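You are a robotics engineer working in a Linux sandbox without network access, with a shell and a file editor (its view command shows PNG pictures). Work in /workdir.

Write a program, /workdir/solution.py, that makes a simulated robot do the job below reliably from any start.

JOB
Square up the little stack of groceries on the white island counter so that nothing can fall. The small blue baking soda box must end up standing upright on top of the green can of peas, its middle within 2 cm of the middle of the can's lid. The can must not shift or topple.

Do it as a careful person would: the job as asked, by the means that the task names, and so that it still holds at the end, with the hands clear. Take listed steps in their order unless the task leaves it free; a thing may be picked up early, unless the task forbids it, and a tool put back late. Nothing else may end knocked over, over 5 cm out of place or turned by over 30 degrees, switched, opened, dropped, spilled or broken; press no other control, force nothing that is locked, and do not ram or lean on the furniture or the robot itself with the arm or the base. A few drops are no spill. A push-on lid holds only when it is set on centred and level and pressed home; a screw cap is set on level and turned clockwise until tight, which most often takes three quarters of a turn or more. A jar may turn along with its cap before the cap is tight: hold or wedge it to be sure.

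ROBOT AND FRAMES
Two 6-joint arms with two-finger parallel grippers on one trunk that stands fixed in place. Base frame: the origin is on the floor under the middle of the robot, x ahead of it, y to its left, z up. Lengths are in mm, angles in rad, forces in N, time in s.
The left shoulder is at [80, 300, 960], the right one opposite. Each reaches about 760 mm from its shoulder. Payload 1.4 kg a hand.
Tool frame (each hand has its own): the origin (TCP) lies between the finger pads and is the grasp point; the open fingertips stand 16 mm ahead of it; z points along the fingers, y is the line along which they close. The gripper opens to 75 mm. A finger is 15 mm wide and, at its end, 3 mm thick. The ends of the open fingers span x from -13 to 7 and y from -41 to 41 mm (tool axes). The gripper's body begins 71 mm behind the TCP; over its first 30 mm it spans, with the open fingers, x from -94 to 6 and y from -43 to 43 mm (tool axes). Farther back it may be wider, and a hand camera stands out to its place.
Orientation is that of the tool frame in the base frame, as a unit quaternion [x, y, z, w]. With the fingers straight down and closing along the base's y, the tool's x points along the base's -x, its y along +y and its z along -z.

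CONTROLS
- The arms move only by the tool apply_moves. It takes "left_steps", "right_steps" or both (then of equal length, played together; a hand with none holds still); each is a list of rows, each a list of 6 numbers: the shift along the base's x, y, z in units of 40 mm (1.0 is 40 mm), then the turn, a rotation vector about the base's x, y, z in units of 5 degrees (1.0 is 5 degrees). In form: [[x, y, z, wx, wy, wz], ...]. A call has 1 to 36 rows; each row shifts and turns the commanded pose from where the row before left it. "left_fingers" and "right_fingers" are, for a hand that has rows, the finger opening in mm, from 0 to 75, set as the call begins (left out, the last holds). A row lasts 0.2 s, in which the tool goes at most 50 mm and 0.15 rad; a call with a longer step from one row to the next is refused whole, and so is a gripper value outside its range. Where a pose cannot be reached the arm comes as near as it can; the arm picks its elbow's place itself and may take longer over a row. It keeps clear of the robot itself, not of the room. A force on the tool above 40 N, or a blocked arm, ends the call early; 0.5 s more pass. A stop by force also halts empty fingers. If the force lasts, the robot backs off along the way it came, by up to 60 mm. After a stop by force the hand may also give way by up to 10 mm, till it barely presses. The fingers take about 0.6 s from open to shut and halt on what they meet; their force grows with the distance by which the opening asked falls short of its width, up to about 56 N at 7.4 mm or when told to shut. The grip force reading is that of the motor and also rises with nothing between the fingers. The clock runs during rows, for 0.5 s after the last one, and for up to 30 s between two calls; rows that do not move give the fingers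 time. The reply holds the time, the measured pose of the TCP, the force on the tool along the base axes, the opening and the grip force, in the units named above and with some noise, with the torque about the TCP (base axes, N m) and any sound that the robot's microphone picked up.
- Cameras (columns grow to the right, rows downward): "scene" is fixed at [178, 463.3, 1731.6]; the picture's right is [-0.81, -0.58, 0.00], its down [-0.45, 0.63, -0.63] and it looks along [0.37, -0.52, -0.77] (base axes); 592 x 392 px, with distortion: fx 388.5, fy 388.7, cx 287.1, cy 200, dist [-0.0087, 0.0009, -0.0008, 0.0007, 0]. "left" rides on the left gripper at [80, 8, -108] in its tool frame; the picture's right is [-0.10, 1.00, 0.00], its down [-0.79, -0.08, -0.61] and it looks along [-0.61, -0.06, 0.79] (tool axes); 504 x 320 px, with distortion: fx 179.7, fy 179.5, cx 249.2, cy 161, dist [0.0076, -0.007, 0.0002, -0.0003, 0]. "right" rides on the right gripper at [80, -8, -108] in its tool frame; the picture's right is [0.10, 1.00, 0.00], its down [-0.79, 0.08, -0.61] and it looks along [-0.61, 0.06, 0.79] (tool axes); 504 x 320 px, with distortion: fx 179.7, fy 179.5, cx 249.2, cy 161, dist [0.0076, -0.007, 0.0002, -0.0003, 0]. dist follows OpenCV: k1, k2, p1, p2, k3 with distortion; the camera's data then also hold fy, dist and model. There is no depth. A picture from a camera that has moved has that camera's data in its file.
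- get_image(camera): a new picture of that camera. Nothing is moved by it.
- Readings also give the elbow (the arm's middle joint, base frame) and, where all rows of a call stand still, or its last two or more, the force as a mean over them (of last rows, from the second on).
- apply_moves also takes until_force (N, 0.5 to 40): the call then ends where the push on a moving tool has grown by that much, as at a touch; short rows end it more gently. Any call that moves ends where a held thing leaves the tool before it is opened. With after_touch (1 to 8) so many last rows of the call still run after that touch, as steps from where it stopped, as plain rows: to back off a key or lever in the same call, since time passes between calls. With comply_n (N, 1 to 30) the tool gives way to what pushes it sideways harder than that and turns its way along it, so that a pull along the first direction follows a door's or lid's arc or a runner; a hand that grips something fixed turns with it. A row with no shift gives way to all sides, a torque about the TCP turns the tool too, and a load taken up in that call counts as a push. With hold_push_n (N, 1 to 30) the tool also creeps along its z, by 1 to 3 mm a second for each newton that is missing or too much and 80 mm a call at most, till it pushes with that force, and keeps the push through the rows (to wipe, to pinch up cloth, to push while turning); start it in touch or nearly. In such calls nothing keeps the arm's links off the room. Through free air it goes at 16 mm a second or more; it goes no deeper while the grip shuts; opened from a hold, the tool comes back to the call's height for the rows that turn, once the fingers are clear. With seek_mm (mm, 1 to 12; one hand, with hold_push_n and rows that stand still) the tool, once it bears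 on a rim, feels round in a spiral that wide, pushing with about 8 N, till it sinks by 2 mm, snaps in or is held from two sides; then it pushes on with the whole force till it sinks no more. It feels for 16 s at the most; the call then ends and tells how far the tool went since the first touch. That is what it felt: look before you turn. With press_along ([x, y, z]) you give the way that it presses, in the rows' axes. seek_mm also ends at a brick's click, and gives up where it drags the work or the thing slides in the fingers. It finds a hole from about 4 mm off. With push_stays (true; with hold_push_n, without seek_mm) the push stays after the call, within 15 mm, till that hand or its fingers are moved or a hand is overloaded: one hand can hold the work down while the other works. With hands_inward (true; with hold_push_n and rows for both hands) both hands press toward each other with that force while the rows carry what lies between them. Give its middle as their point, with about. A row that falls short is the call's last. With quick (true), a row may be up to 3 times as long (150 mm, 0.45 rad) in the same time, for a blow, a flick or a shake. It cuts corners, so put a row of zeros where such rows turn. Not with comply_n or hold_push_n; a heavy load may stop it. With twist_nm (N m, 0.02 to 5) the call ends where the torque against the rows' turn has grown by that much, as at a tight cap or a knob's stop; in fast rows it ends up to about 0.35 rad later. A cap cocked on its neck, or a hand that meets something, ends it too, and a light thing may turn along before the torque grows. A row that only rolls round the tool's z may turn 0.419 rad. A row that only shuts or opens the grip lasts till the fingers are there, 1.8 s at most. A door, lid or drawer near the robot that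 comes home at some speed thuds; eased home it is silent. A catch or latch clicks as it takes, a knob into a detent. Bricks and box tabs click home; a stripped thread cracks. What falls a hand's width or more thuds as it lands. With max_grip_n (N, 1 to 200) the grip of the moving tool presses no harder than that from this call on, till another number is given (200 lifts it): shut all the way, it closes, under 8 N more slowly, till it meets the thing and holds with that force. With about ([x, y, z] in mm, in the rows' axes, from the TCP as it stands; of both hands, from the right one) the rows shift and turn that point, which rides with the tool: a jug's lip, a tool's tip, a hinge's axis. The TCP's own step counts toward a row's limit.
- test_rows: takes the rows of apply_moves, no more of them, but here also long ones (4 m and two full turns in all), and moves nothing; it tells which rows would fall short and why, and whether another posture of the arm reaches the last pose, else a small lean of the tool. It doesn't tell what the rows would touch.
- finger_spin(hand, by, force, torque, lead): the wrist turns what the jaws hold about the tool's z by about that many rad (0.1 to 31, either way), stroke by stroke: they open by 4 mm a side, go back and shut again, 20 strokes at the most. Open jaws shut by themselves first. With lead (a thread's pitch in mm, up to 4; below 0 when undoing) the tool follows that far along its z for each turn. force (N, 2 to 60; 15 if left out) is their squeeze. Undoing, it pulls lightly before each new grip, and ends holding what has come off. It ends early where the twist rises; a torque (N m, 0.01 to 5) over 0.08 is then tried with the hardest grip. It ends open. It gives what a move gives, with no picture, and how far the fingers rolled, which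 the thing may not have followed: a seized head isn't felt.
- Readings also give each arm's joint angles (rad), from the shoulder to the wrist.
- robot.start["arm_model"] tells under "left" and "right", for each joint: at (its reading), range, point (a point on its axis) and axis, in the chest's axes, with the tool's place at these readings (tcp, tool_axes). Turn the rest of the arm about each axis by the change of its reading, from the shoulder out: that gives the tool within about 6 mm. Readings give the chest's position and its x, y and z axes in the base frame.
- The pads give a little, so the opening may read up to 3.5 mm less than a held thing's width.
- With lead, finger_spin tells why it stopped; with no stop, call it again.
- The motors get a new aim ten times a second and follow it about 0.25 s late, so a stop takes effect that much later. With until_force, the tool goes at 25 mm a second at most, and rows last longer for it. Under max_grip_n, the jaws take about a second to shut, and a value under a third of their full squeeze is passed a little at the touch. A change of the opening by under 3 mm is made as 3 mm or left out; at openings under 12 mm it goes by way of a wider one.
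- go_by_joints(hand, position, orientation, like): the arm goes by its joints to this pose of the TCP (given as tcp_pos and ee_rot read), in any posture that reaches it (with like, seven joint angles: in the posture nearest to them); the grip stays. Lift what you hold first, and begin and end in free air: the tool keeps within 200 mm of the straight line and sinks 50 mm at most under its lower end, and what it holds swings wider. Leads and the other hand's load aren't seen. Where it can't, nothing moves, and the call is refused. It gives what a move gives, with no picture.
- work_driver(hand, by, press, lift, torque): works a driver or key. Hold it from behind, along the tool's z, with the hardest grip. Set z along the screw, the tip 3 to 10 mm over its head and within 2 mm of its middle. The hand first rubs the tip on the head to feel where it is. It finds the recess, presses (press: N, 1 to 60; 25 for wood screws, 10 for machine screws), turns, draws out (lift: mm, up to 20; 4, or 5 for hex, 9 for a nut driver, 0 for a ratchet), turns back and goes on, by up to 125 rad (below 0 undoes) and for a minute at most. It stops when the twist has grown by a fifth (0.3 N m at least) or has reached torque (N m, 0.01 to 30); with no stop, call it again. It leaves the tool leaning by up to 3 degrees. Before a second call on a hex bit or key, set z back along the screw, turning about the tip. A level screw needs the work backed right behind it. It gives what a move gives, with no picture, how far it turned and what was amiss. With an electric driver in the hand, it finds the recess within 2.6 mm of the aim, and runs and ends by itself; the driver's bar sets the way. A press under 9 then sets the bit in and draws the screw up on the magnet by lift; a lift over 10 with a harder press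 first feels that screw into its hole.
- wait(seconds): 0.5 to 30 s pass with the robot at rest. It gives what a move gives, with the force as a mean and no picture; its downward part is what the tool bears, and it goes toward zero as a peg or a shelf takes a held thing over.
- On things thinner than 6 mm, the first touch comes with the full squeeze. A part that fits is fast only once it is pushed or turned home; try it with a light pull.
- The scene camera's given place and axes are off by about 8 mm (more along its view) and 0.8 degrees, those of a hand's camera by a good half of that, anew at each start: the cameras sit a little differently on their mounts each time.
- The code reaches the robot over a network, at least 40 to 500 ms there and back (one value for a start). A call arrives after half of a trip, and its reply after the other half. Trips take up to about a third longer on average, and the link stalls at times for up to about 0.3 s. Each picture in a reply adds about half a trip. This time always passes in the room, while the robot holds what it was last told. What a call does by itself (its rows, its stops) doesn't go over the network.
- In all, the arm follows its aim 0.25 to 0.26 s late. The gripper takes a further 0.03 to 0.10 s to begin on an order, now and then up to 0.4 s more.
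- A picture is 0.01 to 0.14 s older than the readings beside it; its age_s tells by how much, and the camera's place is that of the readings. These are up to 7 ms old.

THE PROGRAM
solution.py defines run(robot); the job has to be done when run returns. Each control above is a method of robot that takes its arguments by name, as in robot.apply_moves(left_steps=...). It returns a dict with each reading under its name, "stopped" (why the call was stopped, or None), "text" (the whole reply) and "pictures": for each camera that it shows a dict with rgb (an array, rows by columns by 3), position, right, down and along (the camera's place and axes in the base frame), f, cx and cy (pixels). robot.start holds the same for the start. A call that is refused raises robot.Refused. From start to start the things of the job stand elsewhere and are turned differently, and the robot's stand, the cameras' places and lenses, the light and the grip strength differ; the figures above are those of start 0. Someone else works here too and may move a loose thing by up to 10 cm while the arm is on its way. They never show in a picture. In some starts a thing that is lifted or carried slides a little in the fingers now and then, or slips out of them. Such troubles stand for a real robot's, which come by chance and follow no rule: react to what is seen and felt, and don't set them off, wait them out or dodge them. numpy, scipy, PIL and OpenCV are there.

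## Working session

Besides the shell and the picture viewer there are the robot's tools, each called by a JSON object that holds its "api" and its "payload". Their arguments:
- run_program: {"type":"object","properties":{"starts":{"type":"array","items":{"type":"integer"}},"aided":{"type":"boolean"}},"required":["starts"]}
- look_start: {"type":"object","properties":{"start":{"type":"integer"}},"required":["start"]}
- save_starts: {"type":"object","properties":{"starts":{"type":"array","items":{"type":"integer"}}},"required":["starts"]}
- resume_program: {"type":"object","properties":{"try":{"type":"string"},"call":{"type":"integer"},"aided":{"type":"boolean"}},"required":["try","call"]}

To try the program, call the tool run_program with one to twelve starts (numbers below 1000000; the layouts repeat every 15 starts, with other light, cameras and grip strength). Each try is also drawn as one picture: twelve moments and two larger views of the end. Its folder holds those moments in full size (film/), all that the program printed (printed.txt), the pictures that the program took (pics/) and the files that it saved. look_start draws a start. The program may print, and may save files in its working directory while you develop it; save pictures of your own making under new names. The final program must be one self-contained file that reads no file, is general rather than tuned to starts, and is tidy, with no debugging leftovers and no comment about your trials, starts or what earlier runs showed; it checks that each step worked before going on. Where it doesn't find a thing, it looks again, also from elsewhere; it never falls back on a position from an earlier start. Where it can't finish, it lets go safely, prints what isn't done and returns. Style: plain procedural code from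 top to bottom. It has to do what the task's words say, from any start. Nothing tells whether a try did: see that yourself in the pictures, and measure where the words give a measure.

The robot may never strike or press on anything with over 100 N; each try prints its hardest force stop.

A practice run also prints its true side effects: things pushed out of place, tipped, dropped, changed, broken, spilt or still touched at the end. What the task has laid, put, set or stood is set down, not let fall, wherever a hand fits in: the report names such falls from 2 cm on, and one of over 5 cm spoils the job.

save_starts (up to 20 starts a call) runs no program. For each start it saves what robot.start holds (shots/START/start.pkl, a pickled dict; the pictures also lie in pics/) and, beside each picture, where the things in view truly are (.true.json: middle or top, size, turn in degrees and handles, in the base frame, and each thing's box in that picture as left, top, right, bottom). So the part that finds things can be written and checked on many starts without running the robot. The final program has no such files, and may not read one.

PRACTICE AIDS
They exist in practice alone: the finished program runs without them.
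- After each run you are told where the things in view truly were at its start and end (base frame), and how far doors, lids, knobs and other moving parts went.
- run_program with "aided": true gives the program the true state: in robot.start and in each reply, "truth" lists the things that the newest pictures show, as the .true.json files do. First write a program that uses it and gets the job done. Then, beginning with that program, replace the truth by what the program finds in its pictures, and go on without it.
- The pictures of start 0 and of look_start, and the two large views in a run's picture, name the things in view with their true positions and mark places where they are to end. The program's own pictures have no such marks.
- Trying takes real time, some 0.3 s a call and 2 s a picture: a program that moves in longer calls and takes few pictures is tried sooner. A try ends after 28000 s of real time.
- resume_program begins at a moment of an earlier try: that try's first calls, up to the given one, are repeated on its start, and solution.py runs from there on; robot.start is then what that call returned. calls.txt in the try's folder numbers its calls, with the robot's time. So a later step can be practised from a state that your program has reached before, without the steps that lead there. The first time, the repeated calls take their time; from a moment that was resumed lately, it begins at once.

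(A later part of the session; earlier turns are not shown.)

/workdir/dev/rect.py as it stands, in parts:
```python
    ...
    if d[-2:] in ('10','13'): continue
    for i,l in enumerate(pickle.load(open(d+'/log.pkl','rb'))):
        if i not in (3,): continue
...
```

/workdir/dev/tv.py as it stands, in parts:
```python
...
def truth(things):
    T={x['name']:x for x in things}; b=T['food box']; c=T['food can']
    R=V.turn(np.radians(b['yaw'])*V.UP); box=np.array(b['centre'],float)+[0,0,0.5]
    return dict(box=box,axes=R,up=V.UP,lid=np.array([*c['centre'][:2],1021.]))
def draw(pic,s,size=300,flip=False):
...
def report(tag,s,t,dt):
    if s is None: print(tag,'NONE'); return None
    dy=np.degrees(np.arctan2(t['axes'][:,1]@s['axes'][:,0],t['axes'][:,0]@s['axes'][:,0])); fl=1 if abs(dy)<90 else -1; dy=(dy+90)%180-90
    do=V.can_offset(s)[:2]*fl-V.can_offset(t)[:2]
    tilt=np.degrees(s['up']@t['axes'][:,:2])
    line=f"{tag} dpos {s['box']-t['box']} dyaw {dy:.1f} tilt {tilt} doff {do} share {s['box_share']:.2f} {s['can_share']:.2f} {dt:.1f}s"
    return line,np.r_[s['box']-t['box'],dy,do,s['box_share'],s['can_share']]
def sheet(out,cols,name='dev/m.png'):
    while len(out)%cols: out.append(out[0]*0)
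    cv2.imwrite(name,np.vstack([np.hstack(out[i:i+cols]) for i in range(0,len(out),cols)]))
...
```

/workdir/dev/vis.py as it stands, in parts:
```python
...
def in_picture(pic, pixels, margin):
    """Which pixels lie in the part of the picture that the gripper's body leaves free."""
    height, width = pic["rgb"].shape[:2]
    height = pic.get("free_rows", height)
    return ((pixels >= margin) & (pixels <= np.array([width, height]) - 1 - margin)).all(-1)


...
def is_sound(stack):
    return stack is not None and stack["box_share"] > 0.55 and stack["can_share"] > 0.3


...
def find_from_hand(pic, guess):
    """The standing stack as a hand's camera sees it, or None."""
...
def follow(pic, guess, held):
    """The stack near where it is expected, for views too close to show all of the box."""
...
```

View /workdir/dev/a.png

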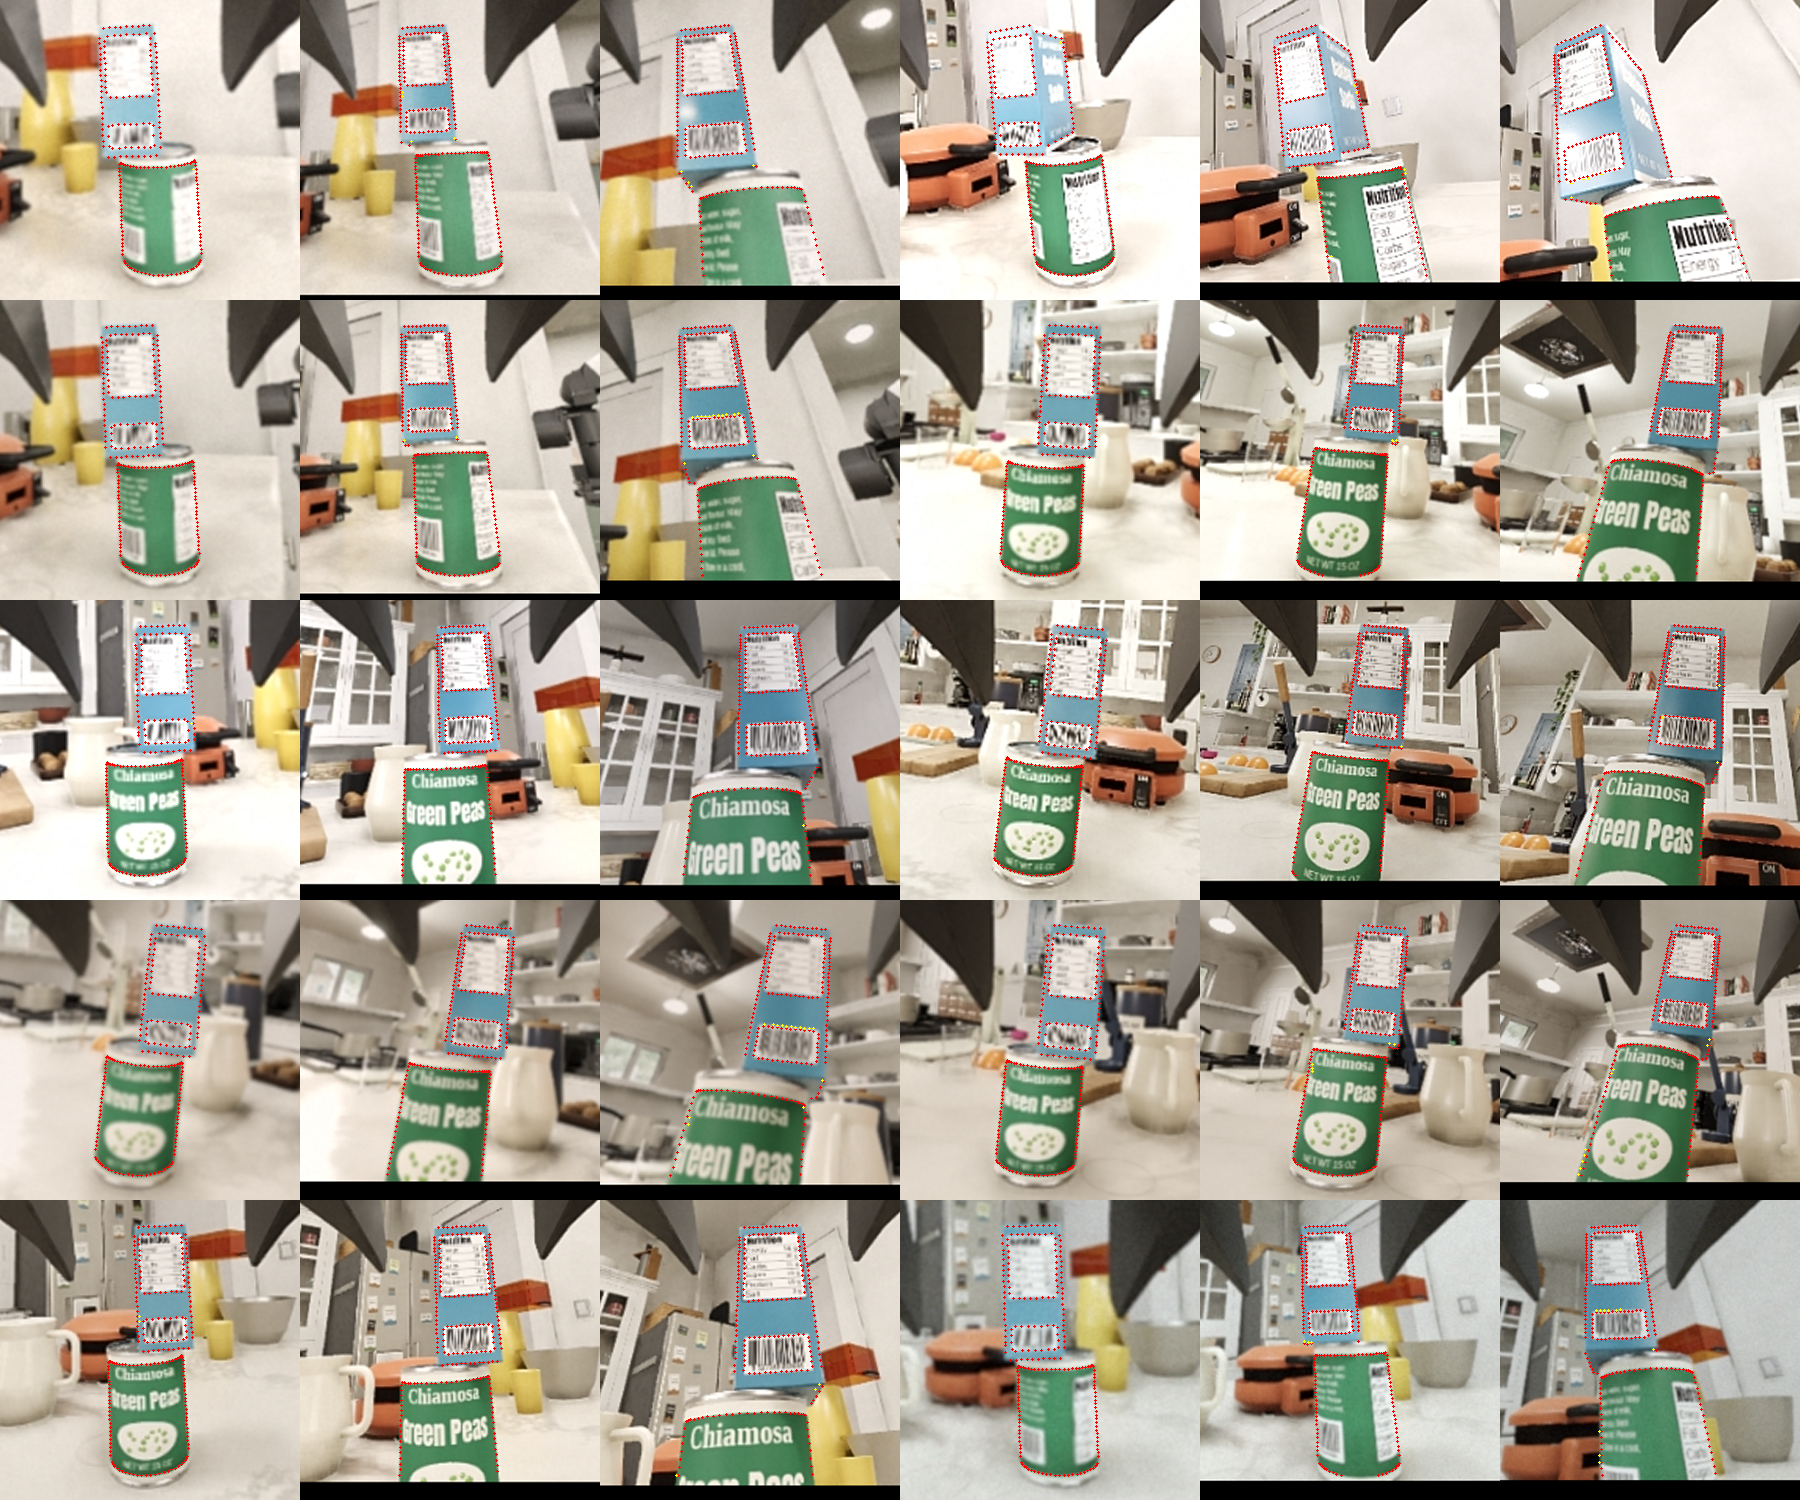

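```bash
cd /workdir; cat runs/005_start0/printed.txt | cut -c1-260; ls runs/005_start0 runs/005_start0/pics; cat runs/004_start0/printed.txt | cut -c1-260 | head -30
```

```text
 1.8 pos [397.  298.7 971.6] lag [-0.5 -1.1 -3.7] F [-2.2, 0.5, -1.8] w 75.0 0.1   [ 700   -5 1078] -32 0 [707  16 965] -122 0
 4.9 pos [ 559.3  108.6 1092.5] lag [0.  2.3 4.5] F [0.6, 0.8, 0.9] w 75.0 0.0   [ 700   -5 1078] -32 0 [707  16 965] -122 0
  look [ 699.3  -13.3 1087.8] in tool [-43.1 -17.8 179.7] yaw -35.3 up [-0.6  2.3] off [-10.7  21.   -0.1] 0.88 0.88 tilt [0. 0.]
 6.6 pos [ 605.    54.4 1077.9] lag [-2.5  3.   1.1] F [-5.1, 2.1, 0.3] w 75.0 0.0   [ 700   -5 1078] -32 0 [707  16 965] -122 0
  look [ 696.7   -9.9 1087.1] in tool [ -7.    0.2 112.2] yaw -33.6 up [0.7 1.7] off [-4.9 21.1 -0.1] 0.83 0.95 tilt [-0. -0.]
 8.1 pos [ 634.1   32.3 1079.5] lag [-2.1  2.4  5.3] F [-6.4, 3.6, -1.7] w 75.0 0.1   [ 700   -5 1078] -32 0 [707  16 965] -122 0
 settle 9.1 pos [ 635.9   28.9 1071. ] lag [-2.4  1.5  2.2] F [-5.1, 2.1, -0.7] w 75.0 0.0   [ 700   -5 1078] -32 0 [707  16 965] -122 0
  look [ 699.6   -9.7 1091.8] in tool [-20.6   2.6  74.5] yaw -34.2 up [2.8 0.6] off [-4.6 21.9 -0. ] 0.75 0.37 tilt [-0.  0.]
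 11.6 pos [ 696.    -4.1 1086.6] lag [-0.9  4.3  7.2] F [-8.1, 3.7, -1.4] w 75.0 0.1   [ 700   -5 1078] -32 0 [707  16 965] -122 0
 settle 12.6 pos [ 696.2   -9.3 1077.3] lag [-1.7  3.4  5.1] F [-6.5, 3.1, -0.3] w 75.0 0.0   [ 700   -5 1078] -32 0 [707  16 965] -122 0
  look [ 698.8   -7.4 1091.5] in tool [-14.3   2.5   0.6] yaw -33.9 up [2.2 0.6] off [-4.1 21.4  0. ] 0.46 0.27 tilt [0. 0.]
Traceback (most recent call last):
  File "solution.py", line 452, in run
    move(arm, *pose(s, D, 45), step=10); settle(arm, *pose(s, D, 45)); s = look(arm, s, True)
                                                                           ~~~~^^^^^^^^^^^^^^
  File "solution.py", line 433, in look
    assert is_sound(s) or held
           ^^^^^^^^^^^^^^^^^^^
AssertionError
runs/005_start0:
calls.txt
film
film.png
log.pkl
pics
printed.txt
solution.py

runs/005_start0/pics:
000_left.json
000_left.png
000_right.json
000_right.png
000_scene.json
000_scene.png
003_left.json
003_left.png
006_left.json
006_left.png
009_left.json
009_left.png
013_left.json
013_left.png
 1.8 pos [396.8 298.9 970.9] lag [-0.7 -0.9 -4.4] F [-1.9, 0.4, -1.5] w 75.0 0.1   [ 700   -5 1078] -32 0 [707  16 965] -122 0
 5.0 pos [ 559.   108.3 1093.1] lag [-0.3  2.   5.1] F [0.0, 1.2, 1.4] w 75.0 0.0   [ 700   -5 1078] -32 0 [707  16 965] -122 0
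  look [ 699.1  -13.1 1087.3] in tool [-41.3 -17.5 180. ] yaw -35.4 up [-0.2  2.1] off [-10.3  21.   -0.1] 0.87 0.87
 6.7 pos [ 604.2   54.2 1077.7] lag [-3.3  2.4  0.6] F [-5.4, 2.3, 0.0] w 75.0 0.0   [ 700   -5 1078] -32 0 [707  16 965] -122 0
  look [ 696.5  -10.4 1087.3] in tool [ -9.    0.9 112.7] yaw -34.6 up [0.2 2.1] off [-7.2 21.9  0. ] 0.88 0.95
 8.2 pos [ 634.4   32.2 1079.1] lag [-2.4  1.9  5.6] F [-4.3, 2.4, -0.1] w 75.0 0.1   [ 700   -5 1078] -32 0 [707  16 965] -122 0
 settle 9.1 pos [ 637.5   30.3 1069.2] lag [-1.7  1.9  1.3] F [-5.1, 2.0, -0.6] w 75.0 0.0   [ 700   -5 1078] -32 0 [707  16 965] -122 0
 settle 10.1 pos [ 637.7   30.3 1070.1] lag [-0.8  1.9 -2.1] F [-3.2, 1.8, -1.6] w 75.0 0.0   [ 700   -5 1078] -32 0 [707  16 965] -122 0
  look [ 697.7   -8.4 1087.8] in tool [-16.7   1.9  71.6] yaw -33.2 up [-0.   2.5] off [-7.7 21.5 -0. ] 0.78 0.93
 12.6 pos [ 695.5   -4.6 1081.9] lag [-0.1  3.   6.7] F [-8.1, 3.2, -2.4] w 75.0 0.1   [ 700   -5 1078] -32 0 [707  16 965] -122 0
 settle 13.6 pos [ 695.9   -7.2 1075.7] lag [0.2 3.4 7.2] F [2.4, -0.2, 1.9] w 75.0 0.0   [ 700   -5 1078] -32 0 [707  16 965] -122 0
  look [ 683.7  -32.4 1119. ] in tool [-42.3 -29.1   4.8] yaw -39.4 up [1.3 2.5] off [-13.   52.6  -0. ] 0.07 0.24
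 settle 15.7 pos [ 685.4  -26.4 1097.1] lag [ 4.2  8.4 -2.2] F [-6.7, 3.9, -1.8] w 75.0 0.0   [ 696  -15 1080] -36 9 [707  16 965] -122 0
 settle 16.9 pos [ 675.4  -42.9 1098. ] lag [ -1.9  -3.1 -10.7] F [-5.7, 0.9, -3.1] w 75.0 0.2   [ 689  -51 1069] -52 29 [707  16 965] -122 0
 settle 18.0 pos [ 680.9  -29.1 1112.9] lag [-2.5 -0.8 -4.3] F [-3.2, 1.3, -1.6] w 75.0 0.0   [ 679 -136  952] -105 90 [707  16 965] -122 0
 settle 19.0 pos [ 681.9  -29.9 1117.5] lag [-2.   0.7  6.8] F [2.8, -0.3, 2.8] w 75.0 0.1   [ 679 -136  952] -105 90 [707  16 965] -122 0
 settle 20.1 pos [ 682.5  -30.7 1104.1] lag [-1.   1.4  4.4] F [0.6, -0.3, 2.2] w 75.0 0.0   [ 679 -136  952] -105 90 [707  16 965] -122 0
close 21.3 pos [ 682.6  -30.3 1104.2] lag [-0.9  1.8  4.5] F [-0.2, -0.4, 1.1] w 57.9 0.1   [ 679 -136  952] -105 90 [707  16 965] -122 0
Traceback (most recent call last):
  File "solution.py", line 428, in run
    move(arm, arm["aim"], arm["aim_axes"], fingers=58, tag='close'); s = look(arm, s)
                                                                         ~~~~^^^^^^^^
  File "solution.py", line 409, in look
    print('  look', s["box"], 'in tool', (s["box"] - arm["pos"]) @ arm["axes"], 'yaw %.1f' % np.degrees(np.arctan2(*s["axes"][1::-1, 0])), 'up', np.degrees(s["up"][:2]), 'off', can_offset(s), '%.2f %.2f' % (s["box_share"], s["can_share"]))
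                    ~^^^^^^^
TypeError: 'NoneType' object is not subscriptable
```

```bash
cd /workdir; cat > dev/tf.py <<'E'
import sys,pickle,numpy as np,cv2,time
sys.path.insert(0,'dev')
import vis as V, tv
out=[]
for d,n in (('runs/004_start0',4),('runs/005_start0',4)):
    L=pickle.load(open(d+'/log.pkl','rb'))[:n]
    s=None
    for i,l in enumerate(L):
        l['pic']['free_rows']=222; t=tv.truth(l['truth'])
        s=V.find_from_hand(l['pic'],s or t) if i<3 else V.follow(l['pic'],s,False)
        print(tv.report(f'{d} {i}',s,t,0)[0],'in tool',(s['box']-l['pos'])@l['axes'])
        if i>=2: out.append(tv.draw(l['pic'],s,450,True))
tv.sheet(out,4)
E
python dev/tf.py
```

```text
runs/004_start0 0 dpos [-2.5 -8.9  8.3] dyaw -4.3 tilt [-0.6  1.9] doff [-2.8  1.4] share 0.84 0.88 0.0s in tool [-40.6 -19.1 179.3]
runs/004_start0 1 dpos [-3.9 -5.4  8.6] dyaw -2.9 tilt [-0.9  1.8] doff [-2.1  0.5] share 0.87 0.95 0.0s in tool [ -8.7   0.7 112.3]
runs/004_start0 2 dpos [-2.8 -3.7  9. ] dyaw -2.0 tilt [-1.1  2.1] doff [-2.4  0.4] share 0.78 0.93 0.0s in tool [-16.4   1.4  71.4]
runs/004_start0 3 dpos [-2.5 -1.8  8.6] dyaw -1.8 tilt [-0.9  2. ] doff [-0.8  0.3] share 0.68 0.94 0.0s in tool [-11.4   0.9   1.4]
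runs/005_start0 0 dpos [-2.8 -8.8  8.5] dyaw -4.6 tilt [-0.7  1.9] doff [-2.5  1.5] share 0.84 0.89 0.0s in tool [-41.9 -19.4 178.6]
runs/005_start0 1 dpos [-3.7 -5.4  8.6] dyaw -2.6 tilt [-0.8  1.9] doff [-1.8  0.4] share 0.86 0.94 0.0s in tool [ -6.9  -0.5 112.1]
runs/005_start0 2 dpos [-2.1 -3.7  9.2] dyaw -1.9 tilt [-1.5  1.9] doff [-2.7  0.1] share 0.79 0.90 0.0s in tool [-16.4   2.5  72.6]
runs/005_start0 3 dpos [-2.2 -0.8  8.7] dyaw -0.7 tilt [-1.1  2. ] doff [-0.4 -0.6] share 0.68 0.97 0.0s in tool [-10.1   3.5  -1. ]
```

View /workdir/dev/m.png

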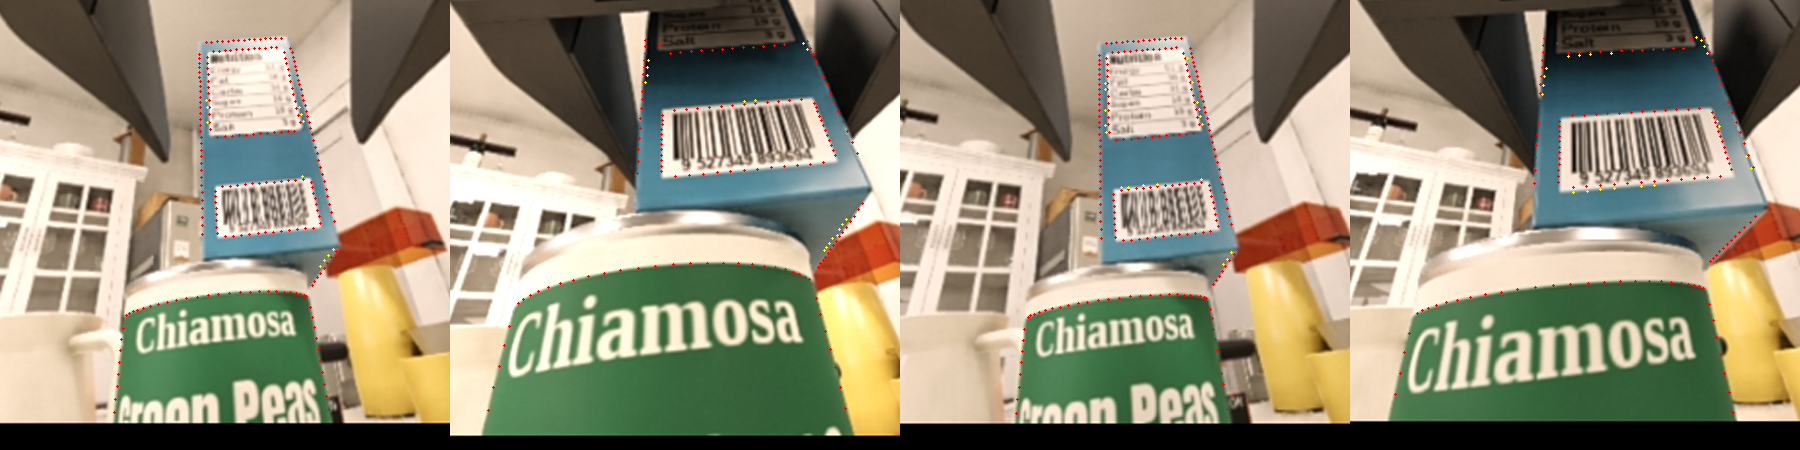

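```bash
cd /workdir; sed -i 's/stack\["box_share"\] > 0.55 and stack\["can_share"\] > 0.3/stack["box_share"] > 0.4 and stack["can_share"] > 0.2/' dev/vis.py; cat dev/vis.py dev/exp.py > solution.py
```

```text
(no output)
```

{"api": "run_program", "payload": {"starts": [0], "aided": true}}

```text
start 0: the program ran to its end; ended at 49 s after 51 calls; force stops 0; side effects: none; picture: runs/006_start0/film.png
truly, at the start (base frame, mm): food box middle [700.0, -5.0, 1078.0], turned -32.0 degrees; food can middle [707.0, 16.0, 965.0], turned -122.0 degrees; odds drawer middle [708.0, -446.0, 765.0], slid to 0.0 (shut 0.0, open 316.0); cookie mold drawer middle [708.0, 531.0, 765.0], slid to 0.0 (shut 0.0, open 316.0); napkin drawer middle [707.0, 40.0, 765.0], slid to 0.0 (shut 0.0, open 316.0)
truly, at the end (base frame, mm): food box middle [706.0, 7.0, 1078.0], turned -32.0 degrees; food can middle [707.0, 16.0, 965.0], turned -122.0 degrees; batter jug middle [883.0, 50.0, 973.0], turned -150.0 degrees; napkin drawer middle [707.0, 40.0, 765.0], slid to 0.0 (shut 0.0, open 316.0); odds drawer middle [708.0, -446.0, 765.0], slid to 0.0 (shut 0.0, open 316.0); waffle iron switch middle [855.0, -180.0, 937.0], turned to -0.0 degrees (shut 0.0, open 44.0); nutcracker lever middle [994.0, 220.0, 1114.0], turned to -0.0 degrees (shut 0.0, open 55.0); waffle iron lid middle [987.0, -150.0, 1002.0], turned to -0.0 degrees (shut 0.0, open 102.0); nutcracker middle [982.0, 220.0, 960.0], turned -90.0 degrees; waffle iron middle [987.0, -150.0, 947.0], turned -90.0 degrees; small tumbler middle [850.0, 420.0, 955.0], turned -90.0 degrees
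truly, parts that move: odds drawer slides from 0 (shut) to 316 (open) mm: 0 at the start, 0 to 0 on the way, 0 at the end; cookie mold drawer slides from 0 (shut) to 316 (open) mm: 0 at the start, 0 to 0 on the way, 0 at the end; napkin drawer slides from 0 (shut) to 316 (open) mm: 0 at the start, 0 to 0 on the way, 0 at the end; nutcracker lever turns from 0 (shut) to 55 (open) degrees: -0 at the start, -0 to -0 on the way, -0 at the end; waffle iron switch turns from 0 (shut) to 44 (open) degrees: -0 at the start, -0 to -0 on the way, -0 at the end; waffle iron lid turns from 0 (shut) to 102 (open) degrees: -0 at the start, -0 to -0 on the way, -0 at the end
2] 0.64 0.99 tilt [-5.4 -1.1]
lower 33.3 pos [ 702.4   10.2 1078.5] lag [ -1.5  -1.6 -48.5] F [4.5, -1.3, -1.4] w 49.9 33.0   [ 705    8 1083] -32 7 [707  16 965] -122 0
lower 34.2 pos [ 703.8    9.6 1077.7] lag [ -0.1  -2.2 -45.3] F [7.3, -3.5, -0.4] w 49.9 33.0   [ 706    7 1082] -32 6 [707  16 965] -122 0
lower 35.2 pos [ 704.8    9.1 1076.8] lag [  0.9  -2.7 -42.2] F [7.8, -2.7, -0.9] w 49.9 33.4   [ 707    7 1082] -32 5 [707  16 965] -122 0
lower 36.1 pos [ 704.9    9.4 1076.5] lag [  1.   -2.4 -38.5] F [7.4, -3.5, -0.8] w 49.9 33.5   [ 707    7 1081] -32 4 [707  16 965] -122 0
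lower 37.1 pos [ 705.2    9.2 1076.2] lag [  1.3  -2.6 -34.8] F [8.6, -3.6, 0.4] w 49.9 33.0   [ 707    7 1081] -32 4 [707  16 965] -122 0
lower 38.0 pos [ 705.     9.  1075.3] lag [  1.1  -2.8 -31.7] F [7.8, -4.0, -0.3] w 49.9 33.1   [ 707    7 1080] -32 3 [707  16 965] -122 0
lower 39.0 pos [ 705.1    8.9 1074.4] lag [  1.2  -2.9 -28.6] F [-0.3, -1.0, -1.8] w 49.9 32.4   [ 707    7 1080] -32 2 [707  16 966] -122 0
lower 40.0 pos [ 705.2    9.  1074.2] lag [  1.3  -2.8 -24.8] F [7.6, -4.2, 0.7] w 49.9 33.2   [ 707    7 1080] -32 2 [707  16 965] -122 0
lower 40.9 pos [ 704.9    8.8 1073.9] lag [  1.   -3.  -21.1] F [6.4, -3.3, 0.0] w 49.9 32.5   [ 707    7 1079] -32 1 [707  16 966] -122 0
lower 41.9 pos [ 704.8    9.3 1073.5] lag [  0.9  -2.5 -17.5] F [6.2, -2.7, 0.2] w 49.9 32.9   [ 706    7 1079] -32 1 [707  16 966] -122 0
lower 42.8 pos [ 704.6    9.1 1072.9] lag [  0.7  -2.7 -14.1] F [7.6, -3.3, -0.4] w 49.9 33.3   [ 706    7 1079] -32 0 [707  16 965] -122 0
lower 43.8 pos [ 704.9    9.2 1072.5] lag [  1.   -2.6 -10.5] F [7.7, -2.9, 2.3] w 49.9 33.1   [ 706    7 1078] -32 0 [707  16 965] -122 0
  look [ 703.4   12.5 1091.1] in tool [-18.7   1.2  -3. ] yaw -32.2 up [0.2 2.6] off [-5.7  7.7 -2.2] 0.76 0.95 tilt [ 4.1 -0.6]
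open 45.1 pos [ 704.5    9.3 1071.8] lag [  0.6  -2.5 -11.2] F [7.1, -3.1, 0.8] w 56.0 0.2   [ 706    7 1078] -32 0 [707  16 965] -122 0
open 46.3 pos [ 704.7    9.8 1071.8] lag [  0.8  -2.  -11.2] F [5.4, -1.9, 0.0] w 75.0 0.0   [ 706    7 1078] -32 0 [707  16 965] -122 0
  look [ 704.6   10.9 1088.6] in tool [-16.8   0.2  -0.6] yaw -32.4 up [-0.2  3. ] off [-4.4  7.6  0.1] 0.66 0.95 tilt [ 0. -0.]
back 49.4 pos [ 620.2   62.5 1088.7] lag [ 1.5 -1.6 -7.3] F [4.5, -2.6, -0.4] w 75.0 0.1   [ 706    7 1078] -32 0 [707  16 965] -122 0
  look [ 705.3    4.8 1088.8] in tool [  0.5  -4.3 102.7] yaw -33.7 up [-0.5  2.8] off [-6.5  7.8  0.2] 0.89 0.96 tilt [0. 0.]
```

```bash
cd /workdir; sed -n 7,36p runs/006_start0/printed.txt | cut -c1-200
```

```text
  look [ 697.2   -9.5 1087.5] in tool [-7.8  1.1 75.6] yaw -34.3 up [-0.   2.3] off [-8.3 21.8  0. ] 0.83 0.95 tilt [ 0. -0.]
 11.2 pos [ 693.8   -5.7 1080.6] lag [-1.3  2.9  5.7] F [-7.6, 3.6, -1.2] w 75.0 0.1   [ 700   -5 1078] -32 0 [707  16 965] -122 0
 settle 12.1 pos [ 694.5   -7.7 1072.1] lag [-2.   3.8  2.9] F [-7.3, 3.7, -0.5] w 75.0 0.1   [ 700   -5 1078] -32 0 [707  16 965] -122 0
  look [ 697.4   -5.1 1087.2] in tool [-15.2   3.3   1.3] yaw -31.6 up [0.1 2.3] off [-4.8 20.5  0.1] 0.68 0.94 tilt [0. 0.]
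 settle 13.2 pos [ 696.8   -5.9 1071.4] lag [-0.4  2.2 -0.4] F [-8.3, 4.2, 0.2] w 75.0 0.0   [ 700   -5 1078] -32 0 [707  16 965] -122 0
close 14.4 pos [ 696.2   -7.  1071.5] lag [-1.   1.1 -0.3] F [-2.4, 0.2, 0.0] w 57.9 0.1   [ 700   -5 1078] -32 0 [707  16 965] -122 0
  look [ 697.6   -4.3 1087.9] in tool [-16.5   2.5   0.1] yaw -32.0 up [-0.2  2.6] off [-5.4 20.5 -0.2] 0.73 0.95 tilt [-0. -0.]
close 16.5 pos [ 696.6   -6.4 1071.7] lag [-0.6  1.7 -0.1] F [0.7, 0.0, 1.3] w 50.1 33.6   [ 700   -5 1078] -32 0 [707  16 965] -122 0
  look [ 696.2   -4.1 1088.7] in tool [-17.1   1.3  -1.1] yaw -33.2 up [-0.1  2.3] off [-6.4 21.8 -0.7] 0.71 0.96 tilt [ 2.  -1.5]
lift 17.6 pos [ 696.5   -6.6 1071.9] lag [-0.7  1.5 -4.9] F [-2.2, 1.7, -0.6] w 50.1 33.7   [ 700   -5 1078] -32 0 [707  16 965] -122 0
lift 18.6 pos [ 696.5   -6.1 1072. ] lag [-0.7  2.  -9.8] F [-10.6, 4.8, -3.6] w 50.1 33.5   [ 699   -5 1079] -32 0 [707  16 965] -122 0
lift 19.6 pos [ 696.1   -6.2 1072.6] lag [ -1.1   1.9 -14.2] F [-6.1, 1.5, -4.3] w 49.9 33.2   [ 699   -5 1079] -32 0 [707  16 965] -122 0
lift 20.5 pos [ 695.7   -6.3 1073.1] lag [ -1.5   1.8 -18.7] F [-6.7, 3.6, -3.2] w 49.9 33.6   [ 699   -5 1079] -32 1 [707  16 965] -122 0
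lift 21.5 pos [ 695.4   -5.9 1073.9] lag [ -1.8   2.2 -22.9] F [-5.8, 3.1, -4.2] w 49.9 33.6   [ 698   -5 1079] -32 2 [707  16 965] -122 0
lift 22.4 pos [ 695.    -6.1 1074.5] lag [ -2.2   2.  -27.3] F [-8.2, 4.3, -3.9] w 49.9 33.4   [ 698   -5 1080] -32 3 [707  16 965] -122 0
lift 23.4 pos [ 695.2   -6.  1075.2] lag [ -2.    2.1 -31.6] F [-8.5, 4.7, -4.3] w 49.9 33.7   [ 699   -5 1081] -32 3 [707  16 965] -122 0
lift 24.4 pos [ 694.3   -5.8 1075.9] lag [ -2.9   2.3 -35.9] F [-9.5, 4.7, -5.8] w 49.9 33.2   [ 698   -5 1081] -32 4 [707  16 965] -122 0
lift 25.3 pos [ 694.3   -5.4 1076.6] lag [ -2.9   2.7 -40.2] F [-8.3, 4.3, -5.6] w 49.9 33.0   [ 698   -5 1082] -32 5 [707  16 965] -122 0
lift 26.3 pos [ 694.3   -5.5 1077.3] lag [ -2.9   2.6 -44.5] F [-8.6, 5.2, -6.0] w 49.9 33.1   [ 698   -5 1082] -32 6 [707  16 965] -122 0
lift 27.2 pos [ 695.    -5.4 1077.5] lag [ -2.2   2.7 -49.3] F [-13.4, 7.2, -8.4] w 49.9 33.2   [ 699   -5 1083] -32 6 [707  16 965] -122 0
lift 28.2 pos [ 695.1   -5.5 1078.6] lag [ -2.1   2.6 -53.2] F [-8.9, 4.1, -5.8] w 49.9 33.2   [ 699   -5 1083] -32 7 [707  16 965] -122 0
  look [ 696.8   -5.  1095.1] in tool [-16.5   0.5  -0.7] yaw -32.5 up [0.1 2.5] off [ 1.8 22.7 -5.4] 0.69 0.96 tilt [-5.5 -1.2]
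shift 29.3 pos [ 696.    -2.8 1078.7] lag [ -2.9   0.3 -52.9] F [-8.7, 3.3, -6.5] w 49.9 33.2   [ 699   -5 1083] -32 7 [707  16 965] -122 0
shift 30.2 pos [ 696.8   -0.2 1079. ] lag [ -3.7  -2.  -52.4] F [-10.8, 4.7, -7.4] w 49.9 33.3   [ 699   -3 1084] -32 7 [707  16 965] -122 0
shift 31.2 pos [ 699.3    5.9 1079.6] lag [ -2.9  -0.9 -51.6] F [2.5, -2.4, -2.5] w 49.9 32.8   [ 702    3 1084] -32 7 [707  16 965] -122 0
shift 32.2 pos [ 701.4   10.4 1079.3] lag [ -2.5  -1.4 -51.7] F [-5.7, 2.0, -5.3] w 49.9 32.9   [ 704    8 1084] -32 7 [707  16 965] -122 0
  look [ 703.    10.8 1095.9] in tool [-16.6   0.2  -0.9] yaw -32.2 up [0.1 2.4] off [ 5.2  8.9 -6.2] 0.64 0.99 tilt [-5.4 -1.1]
lower 33.3 pos [ 702.4   10.2 1078.5] lag [ -1.5  -1.6 -48.5] F [4.5, -1.3, -1.4] w 49.9 33.0   [ 705    8 1083] -32 7 [707  16 965] -122 0
lower 34.2 pos [ 703.8    9.6 1077.7] lag [ -0.1  -2.2 -45.3] F [7.3, -3.5, -0.4] w 49.9 33.0   [ 706    7 1082] -32 6 [707  16 965] -122 0
lower 35.2 pos [ 704.8    9.1 1076.8] lag [  0.9  -2.7 -42.2] F [7.8, -2.7, -0.9] w 49.9 33.4   [ 707    7 1082] -32 5 [707  16 965] -122 0
```

View /workdir/runs/006_start0/film.png

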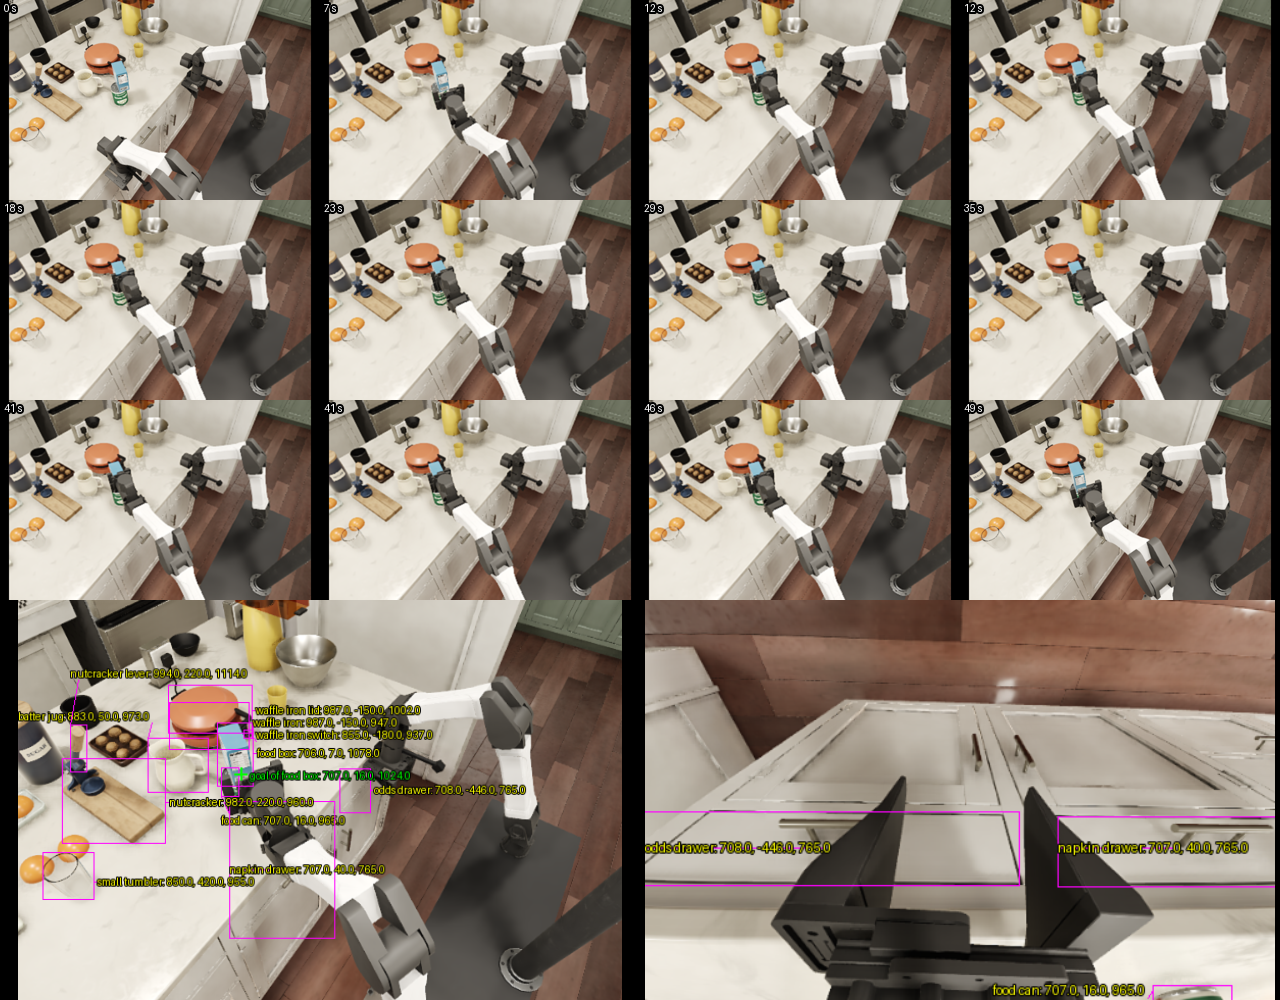

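```bash
cd /workdir; python - <<'E'
import pickle,numpy as np
np.set_printoptions(precision=2,suppress=True,linewidth=200)
for k in (0,7,13,19):
    s=pickle.load(open(f'shots/{k}/start.pkl','rb'))
    print(k,s['chest position'],s['left_tcp_pos'])
print(list(s.keys()))
for h in ('left',):
    m=s['arm_model'][h]
    print(m)
E
grep -h -i -m2 "short\|reach" runs/003_start10/printed.txt runs/003_start13/printed.txt runs/003_start10/calls.txt | cut -c1-600; head -5 runs/006_start0/calls.txt | cut -c1-300
```

```text
0 [0.0, 0.0, 959.8] [397.5, 299.8, 885.3]
7 [0.1, 0.1, 960.0] [398.4, 300.0, 884.4]
13 [-0.0, -0.0, 960.1] [397.6, 301.5, 885.6]
19 [-0.0, 0.1, 960.0] [397.3, 303.1, 885.2]
['stopped', 'text', 't', 'left_tcp_pos', 'left_ee_rot', 'left_force', 'left_wrist_torque', 'left_width', 'left_grip_force', 'left_joint angles', 'left_elbow', 'right_tcp_pos', 'right_ee_rot', 'right_force', 'right_wrist_torque', 'right_width', 'right_grip_force', 'right_joint angles', 'right_elbow', 'chest position', 'chest axes', 'pictures', 'arm_model']
{'at': [-0.00576, 0.46653, 0.0, 1.62647, 1.0472, 1.57743, -0.00489], 'range': [[-2.58309, 3.01942], [-1.53589, 2.05949], [0.0, 0.0], [0.03491, 3.05433], [-1.53589, 1.53589], [0.03491, 3.10669], [-2.05949, 2.05949]], 'point': [[60.0, 300.0, -40.9], [80.0, 300.1, 0.0], [80.0, 300.1, 0.0], [198.7, 300.8, 235.8], [441.0, 302.2, 165.6], [480.6, 302.4, 91.6], [441.1, 302.4, 56.3]], 'axis': [[0.0, 0.0, -1.0], [-0.0057, 1.0, 0.0], [0.0, 0.0, 0.0], [-0.0057, 1.0, 0.0], [-0.0057, 1.0, 0.0], [1.0, 0.0057, 0.0013], [-0.0012, -0.0066, 1.0]], 'slides': [False, False, False, False, False, False, False], 'tcp': [397.3, 303.2, -74.8], 'tool_axes': [[-1.0, -0.0008, -0.0012], [-0.0008, 1.0, 0.0066], [0.0012, 0.0066, -1.0]]}
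1 1.8 s apply_moves
2 4.9 s apply_moves
3 5.0 s get_image
4 6.9 s apply_moves
5 6.9 s get_image
```

```bash
cd /workdir; cat runs/003_start13/printed.txt | cut -c1-700 | head; cat dev/reach.py | head -60
```

```text
t 1.6 cmd [ 397.6  301.5 1005.6] err [0.  0.2 1.3] [ 0.  -0.2  0. ] None [([651.0, -60.0, 1078.0], -82.0, 0), ([671.0, -52.0, 965.0], -172.0, 0)]
t 4.3 cmd [ 608.  148. 1088.] err [-48.9  47.3 -24.9] [11.4 12.  22.1] None [([651.0, -60.0, 1078.0], -82.0, 0), ([671.0, -52.0, 965.0], -172.0, 0)]
t 6.1 cmd [ 621.1   89.4 1068. ] err [-62.   49.  -27.8] [11.3 20.  17.7] None [([651.0, -60.0, 1078.0], -82.0, 0), ([671.0, -52.0, 965.0], -172.0, 0)]
t 7.7 cmd [ 630.9   45.5 1058. ] err [-61.5  48.7 -33.1] [10.5 24.5 13. ] None [([651.0, -60.0, 1078.0], -82.0, 0), ([671.0, -52.0, 965.0], -172.0, 0)]
import pickle, json, numpy as np
from scipy.spatial.transform import Rotation as Rot
def tool_axes(yaw,pitch):
    z=np.array([np.cos(yaw)*np.cos(pitch),np.sin(yaw)*np.cos(pitch),-np.sin(pitch)])
    y=np.array([-np.sin(yaw),np.cos(yaw),0]); return np.column_stack([np.cross(y,z),y,z])
def reach(side,p,R):
    P5=p-166.5*R[:,2]-43.5*R[:,0]
    h=P5[:2]-[60,300*side]; r=np.linalg.norm(h); u=h/r
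    d=np.array([R[:2,2]@u,R[2,2]]); d/=np.linalg.norm(d)
    w=np.array([r-20,P5[2]-960])-73.8*d
    return np.linalg.norm(w)
for s in range(15):
    T={x['name']:x for x in json.load(open(f'shots/{s}/pics/000_scene.true.json'))['things']}
    b=T['food box'];c=np.array(b['centre'],float); out=[]
    for zg,back in ((1085,0),(1085,22),(1050,22)):
      res=[]
      for side in (1,-1):
        for flip in (0,180,-180):
            ya=b['yaw']+flip
            if abs(ya)>110: continue
            a=np.array([np.cos(np.radians(ya)),np.sin(np.radians(ya)),0])
            p=c-back*a; p[2]=zg
            for mis in range(0,60):
                ok=[(reach(side,p,tool_axes(np.radians(ya+sg*mis),0)),sg) for sg in (1,-1)]
                if min(ok)[0]<505: res.append((mis,round(min(ok)[0]),side,ya)); break
      out.append(min(res))
    print(s,b['centre'],b['yaw'],out)
```

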